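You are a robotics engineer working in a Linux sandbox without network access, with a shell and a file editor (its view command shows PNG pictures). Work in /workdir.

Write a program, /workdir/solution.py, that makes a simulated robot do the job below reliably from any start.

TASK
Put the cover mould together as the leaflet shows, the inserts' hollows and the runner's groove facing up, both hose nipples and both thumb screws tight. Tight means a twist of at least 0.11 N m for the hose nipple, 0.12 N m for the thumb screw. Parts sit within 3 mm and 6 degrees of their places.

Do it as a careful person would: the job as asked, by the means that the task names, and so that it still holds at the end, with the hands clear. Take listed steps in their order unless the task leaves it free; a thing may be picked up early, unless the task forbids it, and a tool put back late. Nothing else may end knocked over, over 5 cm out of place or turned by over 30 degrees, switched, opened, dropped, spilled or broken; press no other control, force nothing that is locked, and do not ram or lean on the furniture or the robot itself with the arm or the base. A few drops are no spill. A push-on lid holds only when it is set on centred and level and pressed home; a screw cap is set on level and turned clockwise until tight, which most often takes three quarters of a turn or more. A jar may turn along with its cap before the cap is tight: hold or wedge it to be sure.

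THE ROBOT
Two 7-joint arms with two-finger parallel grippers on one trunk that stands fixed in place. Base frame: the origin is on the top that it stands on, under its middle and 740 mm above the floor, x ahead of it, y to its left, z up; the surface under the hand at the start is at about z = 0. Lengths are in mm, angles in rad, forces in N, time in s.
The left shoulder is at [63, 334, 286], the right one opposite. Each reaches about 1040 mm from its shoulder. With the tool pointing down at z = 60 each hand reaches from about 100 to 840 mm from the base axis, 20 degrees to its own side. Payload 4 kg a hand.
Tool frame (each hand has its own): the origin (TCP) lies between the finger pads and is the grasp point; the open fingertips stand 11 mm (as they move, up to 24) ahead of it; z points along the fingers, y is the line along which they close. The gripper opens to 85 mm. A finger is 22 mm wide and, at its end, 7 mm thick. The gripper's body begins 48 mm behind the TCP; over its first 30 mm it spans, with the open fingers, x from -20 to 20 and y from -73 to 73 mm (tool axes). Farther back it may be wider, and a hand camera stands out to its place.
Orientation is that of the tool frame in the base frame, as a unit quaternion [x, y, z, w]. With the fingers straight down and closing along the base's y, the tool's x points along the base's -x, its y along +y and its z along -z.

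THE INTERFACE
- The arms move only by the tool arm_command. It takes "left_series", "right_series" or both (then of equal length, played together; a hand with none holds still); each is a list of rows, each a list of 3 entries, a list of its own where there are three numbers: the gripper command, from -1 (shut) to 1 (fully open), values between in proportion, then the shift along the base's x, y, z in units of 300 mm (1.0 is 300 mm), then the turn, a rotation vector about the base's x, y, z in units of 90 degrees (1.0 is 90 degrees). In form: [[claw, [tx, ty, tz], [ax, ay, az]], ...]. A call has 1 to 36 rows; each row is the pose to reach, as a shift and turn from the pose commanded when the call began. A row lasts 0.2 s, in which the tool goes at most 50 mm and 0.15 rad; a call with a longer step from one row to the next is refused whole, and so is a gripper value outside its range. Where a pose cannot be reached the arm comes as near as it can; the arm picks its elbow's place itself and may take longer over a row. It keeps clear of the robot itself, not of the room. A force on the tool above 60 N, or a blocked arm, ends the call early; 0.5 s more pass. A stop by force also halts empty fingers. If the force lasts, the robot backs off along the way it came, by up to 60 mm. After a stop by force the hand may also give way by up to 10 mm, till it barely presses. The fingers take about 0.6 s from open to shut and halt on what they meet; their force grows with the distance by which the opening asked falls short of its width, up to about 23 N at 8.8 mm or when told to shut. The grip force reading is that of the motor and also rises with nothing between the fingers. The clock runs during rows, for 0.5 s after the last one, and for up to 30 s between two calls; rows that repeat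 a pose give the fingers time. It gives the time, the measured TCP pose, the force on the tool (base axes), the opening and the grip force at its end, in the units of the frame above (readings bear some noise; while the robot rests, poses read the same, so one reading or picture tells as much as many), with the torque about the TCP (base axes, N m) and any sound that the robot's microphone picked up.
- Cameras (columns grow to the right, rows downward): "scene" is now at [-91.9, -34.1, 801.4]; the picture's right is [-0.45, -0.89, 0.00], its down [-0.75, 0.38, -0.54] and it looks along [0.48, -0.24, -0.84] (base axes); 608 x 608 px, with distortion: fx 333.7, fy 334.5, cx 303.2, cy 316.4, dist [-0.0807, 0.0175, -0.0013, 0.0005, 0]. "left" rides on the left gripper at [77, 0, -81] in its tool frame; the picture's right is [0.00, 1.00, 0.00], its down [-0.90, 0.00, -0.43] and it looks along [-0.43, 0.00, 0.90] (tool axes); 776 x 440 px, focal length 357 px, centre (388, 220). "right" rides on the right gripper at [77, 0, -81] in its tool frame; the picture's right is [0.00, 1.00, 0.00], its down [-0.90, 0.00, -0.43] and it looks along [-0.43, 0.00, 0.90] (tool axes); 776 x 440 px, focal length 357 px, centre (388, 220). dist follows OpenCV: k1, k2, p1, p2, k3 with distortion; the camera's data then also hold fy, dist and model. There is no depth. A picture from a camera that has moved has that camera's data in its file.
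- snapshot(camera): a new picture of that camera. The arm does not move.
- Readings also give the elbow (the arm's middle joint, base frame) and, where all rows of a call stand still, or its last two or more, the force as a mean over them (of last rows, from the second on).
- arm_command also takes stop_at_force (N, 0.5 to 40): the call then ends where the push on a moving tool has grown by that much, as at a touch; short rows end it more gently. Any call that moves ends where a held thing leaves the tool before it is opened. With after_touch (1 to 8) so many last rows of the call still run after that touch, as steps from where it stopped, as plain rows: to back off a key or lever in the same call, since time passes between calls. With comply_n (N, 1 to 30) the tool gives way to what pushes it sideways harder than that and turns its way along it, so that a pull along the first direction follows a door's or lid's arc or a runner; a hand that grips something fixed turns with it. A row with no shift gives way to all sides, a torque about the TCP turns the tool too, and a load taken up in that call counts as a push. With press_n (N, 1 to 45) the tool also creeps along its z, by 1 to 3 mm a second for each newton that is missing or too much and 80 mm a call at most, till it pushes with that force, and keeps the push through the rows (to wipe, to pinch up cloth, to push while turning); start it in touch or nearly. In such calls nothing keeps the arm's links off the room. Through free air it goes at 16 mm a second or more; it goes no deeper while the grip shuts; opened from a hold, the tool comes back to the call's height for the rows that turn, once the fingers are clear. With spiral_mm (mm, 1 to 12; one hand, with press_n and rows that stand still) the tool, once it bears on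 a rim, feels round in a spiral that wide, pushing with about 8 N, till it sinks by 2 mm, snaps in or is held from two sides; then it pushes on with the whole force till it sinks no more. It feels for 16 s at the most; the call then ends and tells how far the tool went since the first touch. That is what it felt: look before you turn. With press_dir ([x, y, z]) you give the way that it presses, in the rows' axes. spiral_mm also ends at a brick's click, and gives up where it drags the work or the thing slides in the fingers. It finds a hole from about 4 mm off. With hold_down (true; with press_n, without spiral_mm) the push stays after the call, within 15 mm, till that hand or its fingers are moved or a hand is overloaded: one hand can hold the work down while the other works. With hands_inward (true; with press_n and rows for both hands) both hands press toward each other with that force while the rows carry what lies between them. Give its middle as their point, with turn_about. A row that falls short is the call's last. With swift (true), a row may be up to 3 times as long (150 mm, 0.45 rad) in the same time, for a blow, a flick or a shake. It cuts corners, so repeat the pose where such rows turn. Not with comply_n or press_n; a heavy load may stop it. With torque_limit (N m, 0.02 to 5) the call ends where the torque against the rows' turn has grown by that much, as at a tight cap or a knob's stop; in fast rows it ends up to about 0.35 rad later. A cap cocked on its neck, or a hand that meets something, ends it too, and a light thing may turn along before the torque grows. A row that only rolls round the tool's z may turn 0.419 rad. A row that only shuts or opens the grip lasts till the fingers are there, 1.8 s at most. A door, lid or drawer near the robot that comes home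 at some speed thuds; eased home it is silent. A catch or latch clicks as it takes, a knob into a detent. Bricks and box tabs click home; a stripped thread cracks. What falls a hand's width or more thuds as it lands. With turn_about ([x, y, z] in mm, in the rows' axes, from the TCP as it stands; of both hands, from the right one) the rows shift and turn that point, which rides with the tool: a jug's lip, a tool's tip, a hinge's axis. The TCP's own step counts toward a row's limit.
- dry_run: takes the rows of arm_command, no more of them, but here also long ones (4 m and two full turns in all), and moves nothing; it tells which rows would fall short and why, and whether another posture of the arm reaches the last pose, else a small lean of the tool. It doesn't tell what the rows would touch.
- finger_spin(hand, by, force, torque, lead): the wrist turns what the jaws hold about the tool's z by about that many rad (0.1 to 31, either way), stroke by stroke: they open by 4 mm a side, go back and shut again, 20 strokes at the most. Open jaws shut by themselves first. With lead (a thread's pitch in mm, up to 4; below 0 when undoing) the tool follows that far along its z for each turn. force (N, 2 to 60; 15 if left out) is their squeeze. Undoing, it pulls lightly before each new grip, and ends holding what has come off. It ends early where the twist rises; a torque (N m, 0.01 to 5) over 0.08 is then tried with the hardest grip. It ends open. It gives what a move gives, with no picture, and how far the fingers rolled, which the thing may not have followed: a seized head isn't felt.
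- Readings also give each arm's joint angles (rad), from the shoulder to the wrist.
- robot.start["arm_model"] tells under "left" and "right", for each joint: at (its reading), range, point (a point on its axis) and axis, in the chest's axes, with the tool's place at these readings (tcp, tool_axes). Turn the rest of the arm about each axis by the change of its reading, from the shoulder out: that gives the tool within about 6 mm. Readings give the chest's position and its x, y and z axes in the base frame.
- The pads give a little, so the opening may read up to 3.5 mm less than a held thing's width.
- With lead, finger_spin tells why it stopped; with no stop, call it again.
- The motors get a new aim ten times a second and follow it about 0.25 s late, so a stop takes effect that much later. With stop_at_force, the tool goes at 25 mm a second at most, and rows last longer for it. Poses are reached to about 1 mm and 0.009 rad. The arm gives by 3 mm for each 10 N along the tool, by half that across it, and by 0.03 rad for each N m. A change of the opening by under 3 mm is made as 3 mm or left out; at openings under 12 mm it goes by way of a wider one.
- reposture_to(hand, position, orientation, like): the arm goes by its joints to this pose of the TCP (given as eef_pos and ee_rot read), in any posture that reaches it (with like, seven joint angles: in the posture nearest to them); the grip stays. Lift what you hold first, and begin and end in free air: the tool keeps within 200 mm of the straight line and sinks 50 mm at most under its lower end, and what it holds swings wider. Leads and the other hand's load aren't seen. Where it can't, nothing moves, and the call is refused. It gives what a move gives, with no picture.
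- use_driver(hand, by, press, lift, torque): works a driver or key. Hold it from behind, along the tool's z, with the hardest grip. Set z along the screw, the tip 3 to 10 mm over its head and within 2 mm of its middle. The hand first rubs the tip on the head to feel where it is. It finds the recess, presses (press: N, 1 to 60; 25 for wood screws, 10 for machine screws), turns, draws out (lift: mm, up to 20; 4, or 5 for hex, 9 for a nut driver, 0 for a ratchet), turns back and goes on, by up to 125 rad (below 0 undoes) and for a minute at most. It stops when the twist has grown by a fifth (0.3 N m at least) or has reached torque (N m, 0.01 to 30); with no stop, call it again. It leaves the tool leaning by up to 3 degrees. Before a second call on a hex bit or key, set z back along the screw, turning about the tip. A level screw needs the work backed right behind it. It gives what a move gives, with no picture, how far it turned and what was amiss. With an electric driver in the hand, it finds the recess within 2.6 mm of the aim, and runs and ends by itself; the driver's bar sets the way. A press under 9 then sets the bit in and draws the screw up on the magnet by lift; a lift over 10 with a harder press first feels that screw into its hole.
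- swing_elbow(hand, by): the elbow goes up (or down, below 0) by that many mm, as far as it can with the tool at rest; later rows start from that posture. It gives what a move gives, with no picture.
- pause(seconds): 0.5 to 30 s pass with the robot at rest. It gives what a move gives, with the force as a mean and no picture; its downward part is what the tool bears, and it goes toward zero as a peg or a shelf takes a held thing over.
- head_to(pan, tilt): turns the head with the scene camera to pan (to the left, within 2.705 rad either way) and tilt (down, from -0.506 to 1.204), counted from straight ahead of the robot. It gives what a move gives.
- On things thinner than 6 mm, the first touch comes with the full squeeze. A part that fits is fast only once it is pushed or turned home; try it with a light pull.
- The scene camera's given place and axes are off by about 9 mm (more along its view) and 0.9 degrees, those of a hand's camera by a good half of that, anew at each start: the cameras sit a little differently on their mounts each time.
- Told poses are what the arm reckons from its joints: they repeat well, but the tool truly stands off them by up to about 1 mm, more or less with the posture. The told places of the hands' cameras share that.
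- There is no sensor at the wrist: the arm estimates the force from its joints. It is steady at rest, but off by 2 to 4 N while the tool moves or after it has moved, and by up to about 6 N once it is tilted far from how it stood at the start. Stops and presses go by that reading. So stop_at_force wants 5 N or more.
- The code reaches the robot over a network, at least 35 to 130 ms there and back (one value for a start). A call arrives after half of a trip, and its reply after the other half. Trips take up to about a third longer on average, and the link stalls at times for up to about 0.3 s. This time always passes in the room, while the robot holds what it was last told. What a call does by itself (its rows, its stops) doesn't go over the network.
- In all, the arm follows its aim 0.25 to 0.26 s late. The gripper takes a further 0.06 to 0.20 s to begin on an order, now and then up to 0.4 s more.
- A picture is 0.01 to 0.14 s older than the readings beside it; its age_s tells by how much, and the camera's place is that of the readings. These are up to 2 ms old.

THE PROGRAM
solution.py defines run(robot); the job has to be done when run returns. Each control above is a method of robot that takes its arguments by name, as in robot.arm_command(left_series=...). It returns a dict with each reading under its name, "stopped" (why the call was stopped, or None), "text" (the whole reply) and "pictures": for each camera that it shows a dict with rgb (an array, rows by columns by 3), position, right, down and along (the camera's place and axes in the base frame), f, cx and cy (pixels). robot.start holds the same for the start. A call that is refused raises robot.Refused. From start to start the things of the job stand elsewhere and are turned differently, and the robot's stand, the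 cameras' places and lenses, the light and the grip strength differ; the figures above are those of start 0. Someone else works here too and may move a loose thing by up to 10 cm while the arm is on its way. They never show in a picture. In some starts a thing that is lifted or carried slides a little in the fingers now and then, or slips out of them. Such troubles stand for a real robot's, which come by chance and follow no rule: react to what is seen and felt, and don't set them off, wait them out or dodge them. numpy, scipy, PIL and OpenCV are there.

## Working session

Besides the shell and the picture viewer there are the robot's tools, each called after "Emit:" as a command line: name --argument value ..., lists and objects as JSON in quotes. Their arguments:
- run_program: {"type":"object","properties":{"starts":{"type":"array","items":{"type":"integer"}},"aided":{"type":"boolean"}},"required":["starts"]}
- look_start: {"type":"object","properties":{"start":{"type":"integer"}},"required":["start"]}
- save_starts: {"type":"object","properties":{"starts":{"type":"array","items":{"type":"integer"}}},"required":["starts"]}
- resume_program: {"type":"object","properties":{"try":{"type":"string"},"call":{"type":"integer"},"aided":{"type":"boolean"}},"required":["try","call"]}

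Start 0 reads:
t: 0.0
left_eef_pos: [540.9, -52.5, 307.5]
left_ee_rot: [0.0, 1.0, 0.0, 0.0]
left_wrist_force: [0.0, 0.0, 0.0]
left_torque: [0.0, 0.0, 0.0]
left_gripper_width: 85.2
left_gripper_force: 0.1
left_joint angles: [0.689, 0.799, 0.065, 0.649, -0.047, 1.693, 2.492]
left_elbow: [296.0, 142.0, 578.8]
right_eef_pos: [270.0, -371.2, 292.7]
right_ee_rot: [0.001, 1.0, -0.002, 0.0]
right_wrist_force: [0.0, 0.0, 0.0]
right_torque: [0.0, 0.0, 0.0]
right_gripper_width: 85.2
right_gripper_force: 0.0
right_joint angles: [-1.452, -0.37, -0.843, 2.065, -0.279, 1.335, -2.431]
right_elbow: [34.0, -176.1, 675.9]
chest position: [-0.0, 0.2, 285.8]
chest axes: [[1.0, 0.0, 0.0], [0.0, 1.0, 0.0], [0.0, 0.0, 1.0]]
head pan, tilt: [-0.464, 1.005]
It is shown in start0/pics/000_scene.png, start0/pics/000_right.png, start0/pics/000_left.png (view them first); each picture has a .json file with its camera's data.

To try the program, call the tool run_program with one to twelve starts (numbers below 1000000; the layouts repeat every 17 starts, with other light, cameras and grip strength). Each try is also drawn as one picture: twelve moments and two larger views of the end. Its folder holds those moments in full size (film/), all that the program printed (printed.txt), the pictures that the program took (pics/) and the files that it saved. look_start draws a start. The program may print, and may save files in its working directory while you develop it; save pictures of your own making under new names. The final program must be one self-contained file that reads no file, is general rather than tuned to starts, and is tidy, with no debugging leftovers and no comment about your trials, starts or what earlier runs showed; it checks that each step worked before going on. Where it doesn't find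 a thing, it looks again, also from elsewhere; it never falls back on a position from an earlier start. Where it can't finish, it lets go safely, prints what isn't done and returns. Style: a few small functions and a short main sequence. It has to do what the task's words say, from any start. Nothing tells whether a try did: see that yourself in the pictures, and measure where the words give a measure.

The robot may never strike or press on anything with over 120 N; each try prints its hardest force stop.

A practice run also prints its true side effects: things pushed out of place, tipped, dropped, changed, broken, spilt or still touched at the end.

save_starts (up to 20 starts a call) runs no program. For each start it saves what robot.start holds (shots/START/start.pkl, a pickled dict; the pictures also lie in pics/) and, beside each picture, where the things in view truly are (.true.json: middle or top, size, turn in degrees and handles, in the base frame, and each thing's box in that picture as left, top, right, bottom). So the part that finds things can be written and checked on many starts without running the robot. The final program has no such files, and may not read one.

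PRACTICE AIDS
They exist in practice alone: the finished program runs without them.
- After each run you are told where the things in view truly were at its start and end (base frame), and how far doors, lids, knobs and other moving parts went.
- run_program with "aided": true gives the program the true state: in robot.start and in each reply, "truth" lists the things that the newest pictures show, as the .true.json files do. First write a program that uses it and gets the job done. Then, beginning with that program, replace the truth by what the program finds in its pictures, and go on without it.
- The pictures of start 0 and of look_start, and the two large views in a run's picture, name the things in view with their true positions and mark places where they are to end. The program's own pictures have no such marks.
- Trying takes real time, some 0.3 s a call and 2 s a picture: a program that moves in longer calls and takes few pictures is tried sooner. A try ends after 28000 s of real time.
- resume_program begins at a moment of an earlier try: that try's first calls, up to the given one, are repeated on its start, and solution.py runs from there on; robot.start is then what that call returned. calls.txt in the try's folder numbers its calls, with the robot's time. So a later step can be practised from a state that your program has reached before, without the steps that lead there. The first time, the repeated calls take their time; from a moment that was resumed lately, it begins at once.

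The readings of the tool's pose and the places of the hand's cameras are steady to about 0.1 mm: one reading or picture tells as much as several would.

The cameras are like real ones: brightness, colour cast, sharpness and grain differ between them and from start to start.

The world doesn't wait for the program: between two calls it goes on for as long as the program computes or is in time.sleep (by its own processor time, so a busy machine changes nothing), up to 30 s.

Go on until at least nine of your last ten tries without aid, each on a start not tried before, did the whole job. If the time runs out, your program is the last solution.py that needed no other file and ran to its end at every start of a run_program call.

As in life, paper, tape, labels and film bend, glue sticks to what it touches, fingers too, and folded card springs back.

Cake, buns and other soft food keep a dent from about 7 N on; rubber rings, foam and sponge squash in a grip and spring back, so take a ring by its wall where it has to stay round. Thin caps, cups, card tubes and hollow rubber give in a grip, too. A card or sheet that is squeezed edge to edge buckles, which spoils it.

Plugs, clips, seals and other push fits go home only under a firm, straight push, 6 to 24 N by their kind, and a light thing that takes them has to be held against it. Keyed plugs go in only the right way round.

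```bash
cd /workdir && ls -laR . | head -50 && cat start0/pics/*.json
```

```text
.:
total 16
drwxr-xr-x  4 agent agent 4096 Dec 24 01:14 .
drwxr-xr-x 22 root  root  4096 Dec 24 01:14 ..
drwxr-xr-x  2 agent agent 4096 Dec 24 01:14 pics
drwxr-xr-x  3 agent agent 4096 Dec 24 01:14 start0

./pics:
total 8
drwxr-xr-x 2 agent agent 4096 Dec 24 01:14 .
drwxr-xr-x 4 agent agent 4096 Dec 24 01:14 ..

./start0:
total 12
drwxr-xr-x 3 agent agent 4096 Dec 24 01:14 .
drwxr-xr-x 4 agent agent 4096 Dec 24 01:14 ..
drwxr-xr-x 2 agent agent 4096 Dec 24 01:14 pics

./start0/pics:
total 1468
drwxr-xr-x 2 agent agent   4096 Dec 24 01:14 .
drwxr-xr-x 3 agent agent   4096 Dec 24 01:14 ..
-rw-r--r-- 1 agent agent    192 Jan  1  1970 000_left.json
-rw-r--r-- 1 agent agent 471061 Jan  1  1970 000_left.png
-rw-r--r-- 1 agent agent    194 Jan  1  1970 000_right.json
-rw-r--r-- 1 agent agent 486179 Jan  1  1970 000_right.png
-rw-r--r-- 1 agent agent    275 Jan  1  1970 000_scene.json
-rw-r--r-- 1 agent agent 519427 Jan  1  1970 000_scene.png
{"position": [463.6, -53.2, 388.9], "right": [0.0016, 1.0, -0.0002], "down": [0.903, -0.0014, 0.4297], "along": [0.4297, -0.0009, -0.903], "f": 356.7, "cx": 388.0, "cy": 220.0, "age_s": 0.054}{"position": [192.2, -371.3, 373.8], "right": [0.002, 1.0, -0.0027], "down": [0.9026, -0.0007, 0.4304], "along": [0.4303, -0.0032, -0.9026], "f": 356.7, "cx": 388.0, "cy": 220.0, "age_s": 0.032}{"position": [-91.9, -34.1, 801.4], "right": [-0.4484, -0.8938, 0.0], "down": [-0.7547, 0.3786, -0.5358], "along": [0.4789, -0.2403, -0.8443], "f": 333.7, "cx": 303.2, "cy": 316.4, "fy": 334.5, "dist": [-0.0807, 0.0175, -0.0013, 0.0005, 0], "model": "radial", "age_s": 0.044}
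```

View /workdir/start0/pics/000_scene.png

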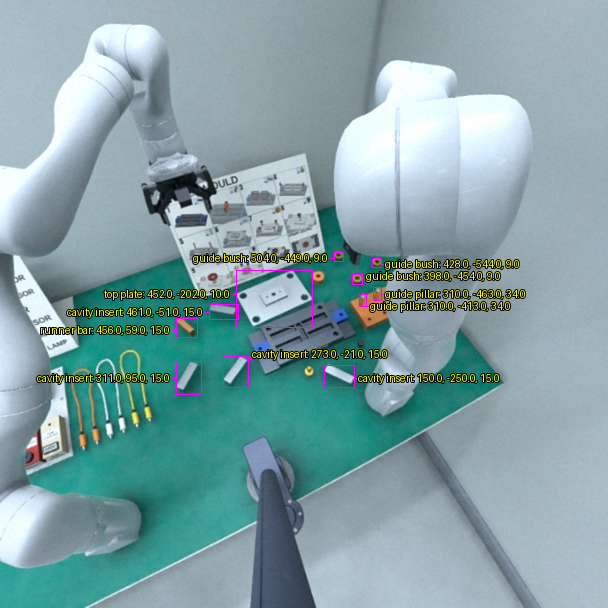

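View /workdir/start0/pics/000_right.png

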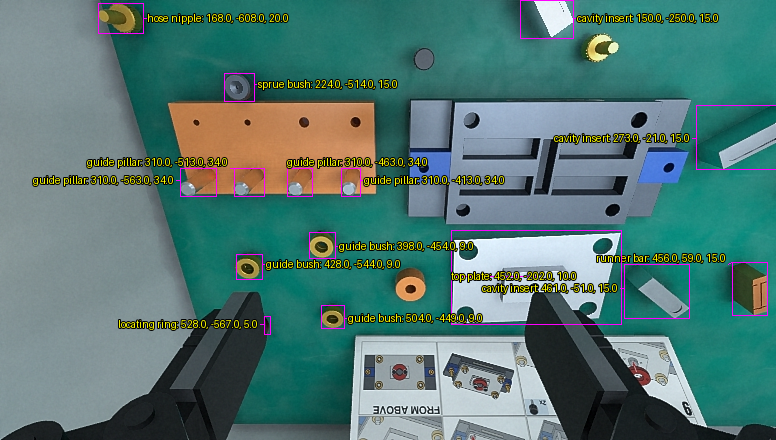

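View /workdir/start0/pics/000_left.png

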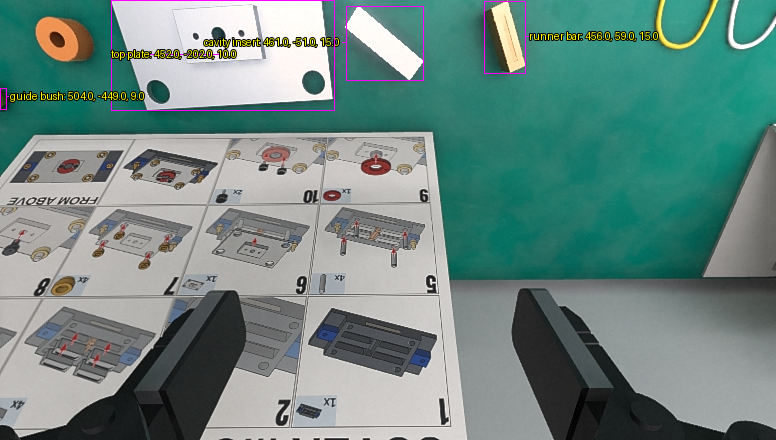

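Emit:
save_starts --starts '[0,1,2,3,4,5,6,7,8,9,10,11,12,13,14,15,16]'

```text
shots/0: start.pkl, pics/000_scene.true.json, pics/000_right.true.json, pics/000_left.true.json
shots/1: start.pkl, pics/000_scene.true.json, pics/000_right.true.json, pics/000_left.true.json
shots/2: start.pkl, pics/000_scene.true.json, pics/000_right.true.json, pics/000_left.true.json
shots/3: start.pkl, pics/000_scene.true.json, pics/000_right.true.json, pics/000_left.true.json
shots/4: start.pkl, pics/000_scene.true.json, pics/000_right.true.json, pics/000_left.true.json
shots/5: start.pkl, pics/000_scene.true.json, pics/000_right.true.json, pics/000_left.true.json
shots/6: start.pkl, pics/000_scene.true.json, pics/000_right.true.json, pics/000_left.true.json
shots/7: start.pkl, pics/000_scene.true.json, pics/000_right.true.json, pics/000_left.true.json
shots/8: start.pkl, pics/000_scene.true.json, pics/000_right.true.json, pics/000_left.true.json
shots/9: start.pkl, pics/000_scene.true.json, pics/000_right.true.json, pics/000_left.true.json
shots/10: start.pkl, pics/000_scene.true.json, pics/000_right.true.json, pics/000_left.true.json
shots/11: start.pkl, pics/000_scene.true.json, pics/000_right.true.json, pics/000_left.true.json
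shots/12: start.pkl, pics/000_scene.true.json, pics/000_right.true.json, pics/000_left.true.json
shots/13: start.pkl, pics/000_scene.true.json, pics/000_right.true.json, pics/000_left.true.json
shots/14: start.pkl, pics/000_scene.true.json, pics/000_right.true.json, pics/000_left.true.json
shots/15: start.pkl, pics/000_scene.true.json, pics/000_right.true.json, pics/000_left.true.json
shots/16: start.pkl, pics/000_scene.true.json, pics/000_right.true.json, pics/000_left.true.json
```

```bash
cd /workdir && ls -R shots/0 && cat shots/0/pics/000_right.true.json; echo; cat shots/0/pics/000_scene.true.json; echo; python3 -c "
import pickle
s=pickle.load(open('shots/0/start.pkl','rb'))
for k,v in s.items():
    if k=='pictures':
        for c,p in v.items(): print(c,{a:(b if a!='rgb' else b.shape) for a,b in p.items()})
    else: print(k,v)
"; nproc; free -g; python3 -V; pip list 2>/dev/null
```

```text
shots/0:
pics
start.pkl

shots/0/pics:
000_left.json
000_left.png
000_left.true.json
000_right.json
000_right.png
000_right.true.json
000_scene.json
000_scene.png
000_scene.true.json
{"time_s": 0.0, "things": [{"name": "runner bar", "centre": [456.0, 59.0, 15.0], "size": [14.0, 56.0, 30.0], "yaw": 115.0, "tilt": 0, "foot_top_z": [0.0, 30.0], "box": [732, 262, 767, 315]}, {"name": "cavity insert", "centre": [273.0, -21.0, 15.0], "size": [72.0, 20.0, 30.0], "yaw": -56.0, "tilt": 0, "foot_top_z": [0.0, 30.0], "box": [696, 105, 776, 169]}, {"name": "cavity insert", "centre": [461.0, -51.0, 15.0], "size": [72.0, 20.0, 30.0], "yaw": -127.0, "tilt": 0, "foot_top_z": [0.0, 30.0], "box": [624, 264, 689, 318]}, {"name": "cavity insert", "centre": [150.0, -250.0, 15.0], "size": [72.0, 20.0, 30.0], "yaw": -144.0, "tilt": 0, "foot_top_z": [0.0, 30.0], "box": [520, 0, 573, 38]}, {"name":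 "cavity insert", "centre": [311.0, 95.0, 15.0], "size": [72.0, 20.0, 30.0], "yaw": 133.0, "tilt": 0, "foot_top_z": [0.0, 30.0]}, {"name": "guide pillar", "centre": [310.0, -413.0, 34.0], "size": [14.0, 14.0, 60.0], "yaw": -90.0, "tilt": 0, "foot_top_z": [4.0, 64.0], "box": [341, 168, 360, 196]}, {"name": "guide pillar", "centre": [310.0, -463.0, 34.0], "size": [14.0, 14.0, 60.0], "yaw": -90.0, "tilt": 0, "foot_top_z": [4.0, 64.0], "box": [287, 168, 312, 196]}, {"name": "guide pillar", "centre": [310.0, -513.0, 34.0], "size": [14.0, 14.0, 60.0], "yaw": -90.0, "tilt": 0, "foot_top_z": [4.0, 64.0], "box": [234, 168, 264, 196]}, {"name": "guide pillar", "centre": [310.0, -563.0, 34.0], "size": [14.0, 14.0, 60.0], "yaw": -90.0, "tilt": 0, "foot_top_z": [4.0, 64.0], "box": [180, 168, 216, 196]}, {"name": "top plate", "centre": [452.0, -202.0, 10.0], "size": [190.0, 125.0, 20.0], "yaw": -87.0, "tilt": 0, "foot_top_z": [0.0, 20.0], "box": [451, 230, 621, 324]}, {"name": "guide bush", "centre": [398.0, -454.0, 9.0], "size": [28.0, 28.0, 18.0], "yaw": -79.0, "tilt": 0, "foot_top_z": [0.0, 18.0], "box": [309, 232, 335, 258]}, {"name": "guide bush", "centre": [428.0, -544.0, 9.0], "size": [28.0, 28.0, 18.0], "yaw": -168.0, "tilt": 0, "foot_top_z": [0.0, 18.0], "box": [236, 254, 262, 279]}, {"name": "guide bush", "centre": [504.0, -449.0, 9.0], "size": [28.0, 28.0, 18.0], "yaw": -71.0, "tilt": 0, "foot_top_z": [0.0, 18.0], "box": [321, 305, 344, 328]}, {"name": "sprue bush", "centre": [224.0, -514.0, 15.0], "size": [24.0, 24.0, 30.0], "yaw": 170.0, "tilt": 0, "foot_top_z": [0.0, 30.0], "box": [224, 73, 254, 101]}, {"name": "locating ring", "centre": [528.0, -567.0, 5.0], "size": [57.0, 57.0, 10.0], "yaw": -10.0, "tilt": 0, "foot_top_z": [0.0, 10.0], "box": [264, 316, 270, 334]}, {"name":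 "hose nipple", "centre": [168.0, -608.0, 20.0], "size": [22.0, 22.0, 40.0], "yaw": -8.0, "tilt": 0, "foot_top_z": [0.0, 40.0], "box": [98, 3, 143, 33]}]}
{"time_s": 0.0, "things": [{"name": "runner bar", "centre": [456.0, 59.0, 15.0], "size": [14.0, 56.0, 30.0], "yaw": 115.0, "tilt": 0, "foot_top_z": [0.0, 30.0], "box": [176, 318, 197, 337]}, {"name": "cavity insert", "centre": [273.0, -21.0, 15.0], "size": [72.0, 20.0, 30.0], "yaw": -56.0, "tilt": 0, "foot_top_z": [0.0, 30.0], "box": [223, 356, 248, 387]}, {"name": "cavity insert", "centre": [461.0, -51.0, 15.0], "size": [72.0, 20.0, 30.0], "yaw": -127.0, "tilt": 0, "foot_top_z": [0.0, 30.0], "box": [209, 304, 238, 319]}, {"name": "cavity insert", "centre": [150.0, -250.0, 15.0], "size": [72.0, 20.0, 30.0], "yaw": -144.0, "tilt": 0, "foot_top_z": [0.0, 30.0], "box": [324, 365, 354, 387]}, {"name": "cavity insert", "centre": [311.0, 95.0, 15.0], "size": [72.0, 20.0, 30.0], "yaw": 133.0, "tilt": 0, "foot_top_z": [0.0, 30.0], "box": [176, 361, 201, 394]}, {"name": "guide pillar", "centre": [310.0, -413.0, 34.0], "size": [14.0, 14.0, 60.0], "yaw": -90.0, "tilt": 0, "foot_top_z": [4.0, 64.0], "box": [359, 294, 366, 306]}, {"name": "guide pillar", "centre": [310.0, -463.0, 34.0], "size": [14.0, 14.0, 60.0], "yaw": -90.0, "tilt": 0, "foot_top_z": [4.0, 64.0], "box": [373, 287, 381, 300]}, {"name": "guide pillar", "centre": [310.0, -513.0, 34.0], "size": [14.0, 14.0, 60.0], "yaw": -90.0, "tilt": 0, "foot_top_z": [4.0, 64.0]}, {"name": "guide pillar", "centre": [310.0, -563.0, 34.0], "size": [14.0, 14.0, 60.0], "yaw": -90.0, "tilt": 0, "foot_top_z": [4.0, 64.0]}, {"name": "top plate", "centre": [452.0, -202.0, 10.0], "size": [190.0, 125.0, 20.0], "yaw": -87.0, "tilt": 0, "foot_top_z": [0.0, 20.0], "box": [236, 270, 312, 327]},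 {"name": "guide bush", "centre": [398.0, -454.0, 9.0], "size": [28.0, 28.0, 18.0], "yaw": -79.0, "tilt": 0, "foot_top_z": [0.0, 18.0], "box": [352, 274, 362, 284]}, {"name": "guide bush", "centre": [428.0, -544.0, 9.0], "size": [28.0, 28.0, 18.0], "yaw": -168.0, "tilt": 0, "foot_top_z": [0.0, 18.0], "box": [372, 258, 381, 267]}, {"name": "guide bush", "centre": [504.0, -449.0, 9.0], "size": [28.0, 28.0, 18.0], "yaw": -71.0, "tilt": 0, "foot_top_z": [0.0, 18.0], "box": [334, 252, 343, 261]}, {"name": "sprue bush", "centre": [224.0, -514.0, 15.0], "size": [24.0, 24.0, 30.0], "yaw": 170.0, "tilt": 0, "foot_top_z": [0.0, 30.0]}, {"name": "locating ring", "centre": [528.0, -567.0, 5.0], "size": [57.0, 57.0, 10.0], "yaw": -10.0, "tilt": 0, "foot_top_z": [0.0, 10.0]}, {"name": "hose nipple", "centre": [168.0, -608.0, 20.0], "size": [22.0, 22.0, 40.0], "yaw": -8.0, "tilt": 0, "foot_top_z": [0.0, 40.0]}]}
stopped None
text t: 0.0
left_eef_pos: [540.9, -52.5, 307.5]
left_ee_rot: [0.0, 1.0, 0.0, 0.0]
left_wrist_force: [0.0, 0.0, 0.0]
left_torque: [0.0, 0.0, 0.0]
left_gripper_width: 85.2
left_gripper_force: 0.1
left_joint angles: [0.689, 0.799, 0.065, 0.649, -0.047, 1.693, 2.492]
left_elbow: [296.0, 142.0, 578.8]
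right_eef_pos: [270.0, -371.2, 292.7]
right_ee_rot: [0.001, 1.0, -0.002, 0.0]
right_wrist_force: [0.0, 0.0, 0.0]
right_torque: [0.0, 0.0, 0.0]
right_gripper_width: 85.2
right_gripper_force: 0.0
right_joint angles: [-1.452, -0.37, -0.843, 2.065, -0.279, 1.335, -2.431]
right_elbow: [34.0, -176.1, 675.9]
chest position: [-0.0, 0.2, 285.8]
chest axes: [[1.0, 0.0, 0.0], [0.0, 1.0, 0.0], [0.0, 0.0, 1.0]]
head pan, tilt: [-0.464, 1.005]
t 0.0
left_eef_pos [540.9, -52.5, 307.5]
left_ee_rot [0.0, 1.0, 0.0, 0.0]
left_wrist_force [0.0, 0.0, 0.0]
left_torque [0.0, 0.0, 0.0]
left_gripper_width 85.2
left_gripper_force 0.1
left_joint angles [0.689, 0.799, 0.065, 0.649, -0.047, 1.693, 2.492]
left_elbow [296.0, 142.0, 578.8]
right_eef_pos [270.0, -371.2, 292.7]
right_ee_rot [0.001, 1.0, -0.002, 0.0]
right_wrist_force [0.0, 0.0, 0.0]
right_torque [0.0, 0.0, 0.0]
right_gripper_width 85.2
right_gripper_force 0.0
right_joint angles [-1.452, -0.37, -0.843, 2.065, -0.279, 1.335, -2.431]
right_elbow [34.0, -176.1, 675.9]
chest position [-0.0, 0.2, 285.8]
chest axes [[1.0, 0.0, 0.0], [0.0, 1.0, 0.0], [0.0, 0.0, 1.0]]
head pan, tilt [-0.464, 1.005]
scene {'position': array([-91.9, -34.1, 801.4]), 'right': array([-0.4484, -0.8938,  0.    ]), 'down': array([-0.7547,  0.3786, -0.5358]), 'along': array([ 0.4789, -0.2403, -0.8443]), 'f': 333.7, 'cx': 303.2, 'cy': 316.4, 'fy': 334.5, 'dist': array([-0.0807,  0.0175, -0.0013,  0.0005,  0.    ]), 'model': 'radial', 'age_s': 0.044, 'rgb': (608, 608, 3)}
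right {'position': array([ 192.2, -371.3,  373.8]), 'right': array([ 0.002 ,  1.    , -0.0027]), 'down': array([ 9.026e-01, -7.000e-04,  4.304e-01]), 'along': array([ 0.4303, -0.0032, -0.9026]), 'f': 356.7, 'cx': 388.0, 'cy': 220.0, 'age_s': 0.032, 'rgb': (440, 776, 3)}
left {'position': array([463.6, -53.2, 388.9]), 'right': array([ 1.6e-03,  1.0e+00, -2.0e-04]), 'down': array([ 0.903 , -0.0014,  0.4297]), 'along': array([ 4.297e-01, -9.000e-04, -9.030e-01]), 'f': 356.7, 'cx': 388.0, 'cy': 220.0, 'age_s': 0.054, 'rgb': (440, 776, 3)}
arm_model {'left': {'at': [0.68941, 0.79954, 0.06388, 0.64979, -0.04677, 1.69262, 2.49198], 'range': [[-3.05433, 3.05433], [-2.19911, 2.19911], [-3.05433, 3.05433], [0.03491, 2.53073], [-3.05433, 3.05433], [-2.04204, 2.04204], [-3.05433, 3.05433]], 'point': [[60.0, 330.0, -128.3], [63.4, 334.1, 0.0], [183.9, 243.1, 146.7], [296.4, 142.1, 293.0], [457.3, 11.7, 318.2], [540.8, -52.1, 331.1], [540.7, -52.3, 163.6]], 'axis': [[0.0, 0.0, -1.0], [0.636, 0.7716, 0.0], [0.5533, -0.4561, 0.697], [0.6004, 0.7984, 0.0458], [0.7899, -0.601, 0.122], [0.6056, 0.7958, -0.0006], [0.0, -0.0007, -1.0]], 'slides': [False, False, False, False, False, False, False], 'tcp': [540.7, -52.4, 21.6], 'tool_axes': [[-1.0, 0.0008, 0.0], [0.0008, 1.0, -0.0007], [0.0, -0.0007, -1.0]]}, 'right': {'at': [-1.45281, -0.36966, -0.8423, 2.06472, -0.27855, 1.33535, -2.43177], 'range': [[-3.05433, 3.05433], [-2.19911, 2.19911], [-3.05433, 3.05433], [0.03491, 2.53073], [-3.05433, 3.05433], [-2.04204, 2.04204], [-3.05433, 3.05433]], 'point': [[60.0, -330.0, -128.3], [54.7, -330.6, 0.0], [39.4, -255.9, 196.2], [34.1, -175.5, 390.7], [191.4, -303.1, 340.9], [269.6, -370.3, 316.5], [269.9, -370.7, 149.1]], 'axis': [[0.0, 0.0, 1.0], [0.993, 0.1178, 0.0], [0.0425, -0.3587, -0.9325], [0.5791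, 0.7694, -0.2696], [-0.737, 0.6355, 0.2304], [0.6526, 0.7577, -0.0021], [-0.0008, 0.0035, 1.0]], 'slides': [False, False, False, False, False, False, False], 'tcp': [270.0, -371.2, 7.0], 'tool_axes': [[-1.0, 0.0013, -0.0008], [0.0013, 1.0, -0.0035], [0.0008, -0.0035, -1.0]]}}
2
               total        used        free      shared  buff/cache   available
Mem:               3           0           3           0           0           3
Swap:              0           0           0
Python 3.13.15
```

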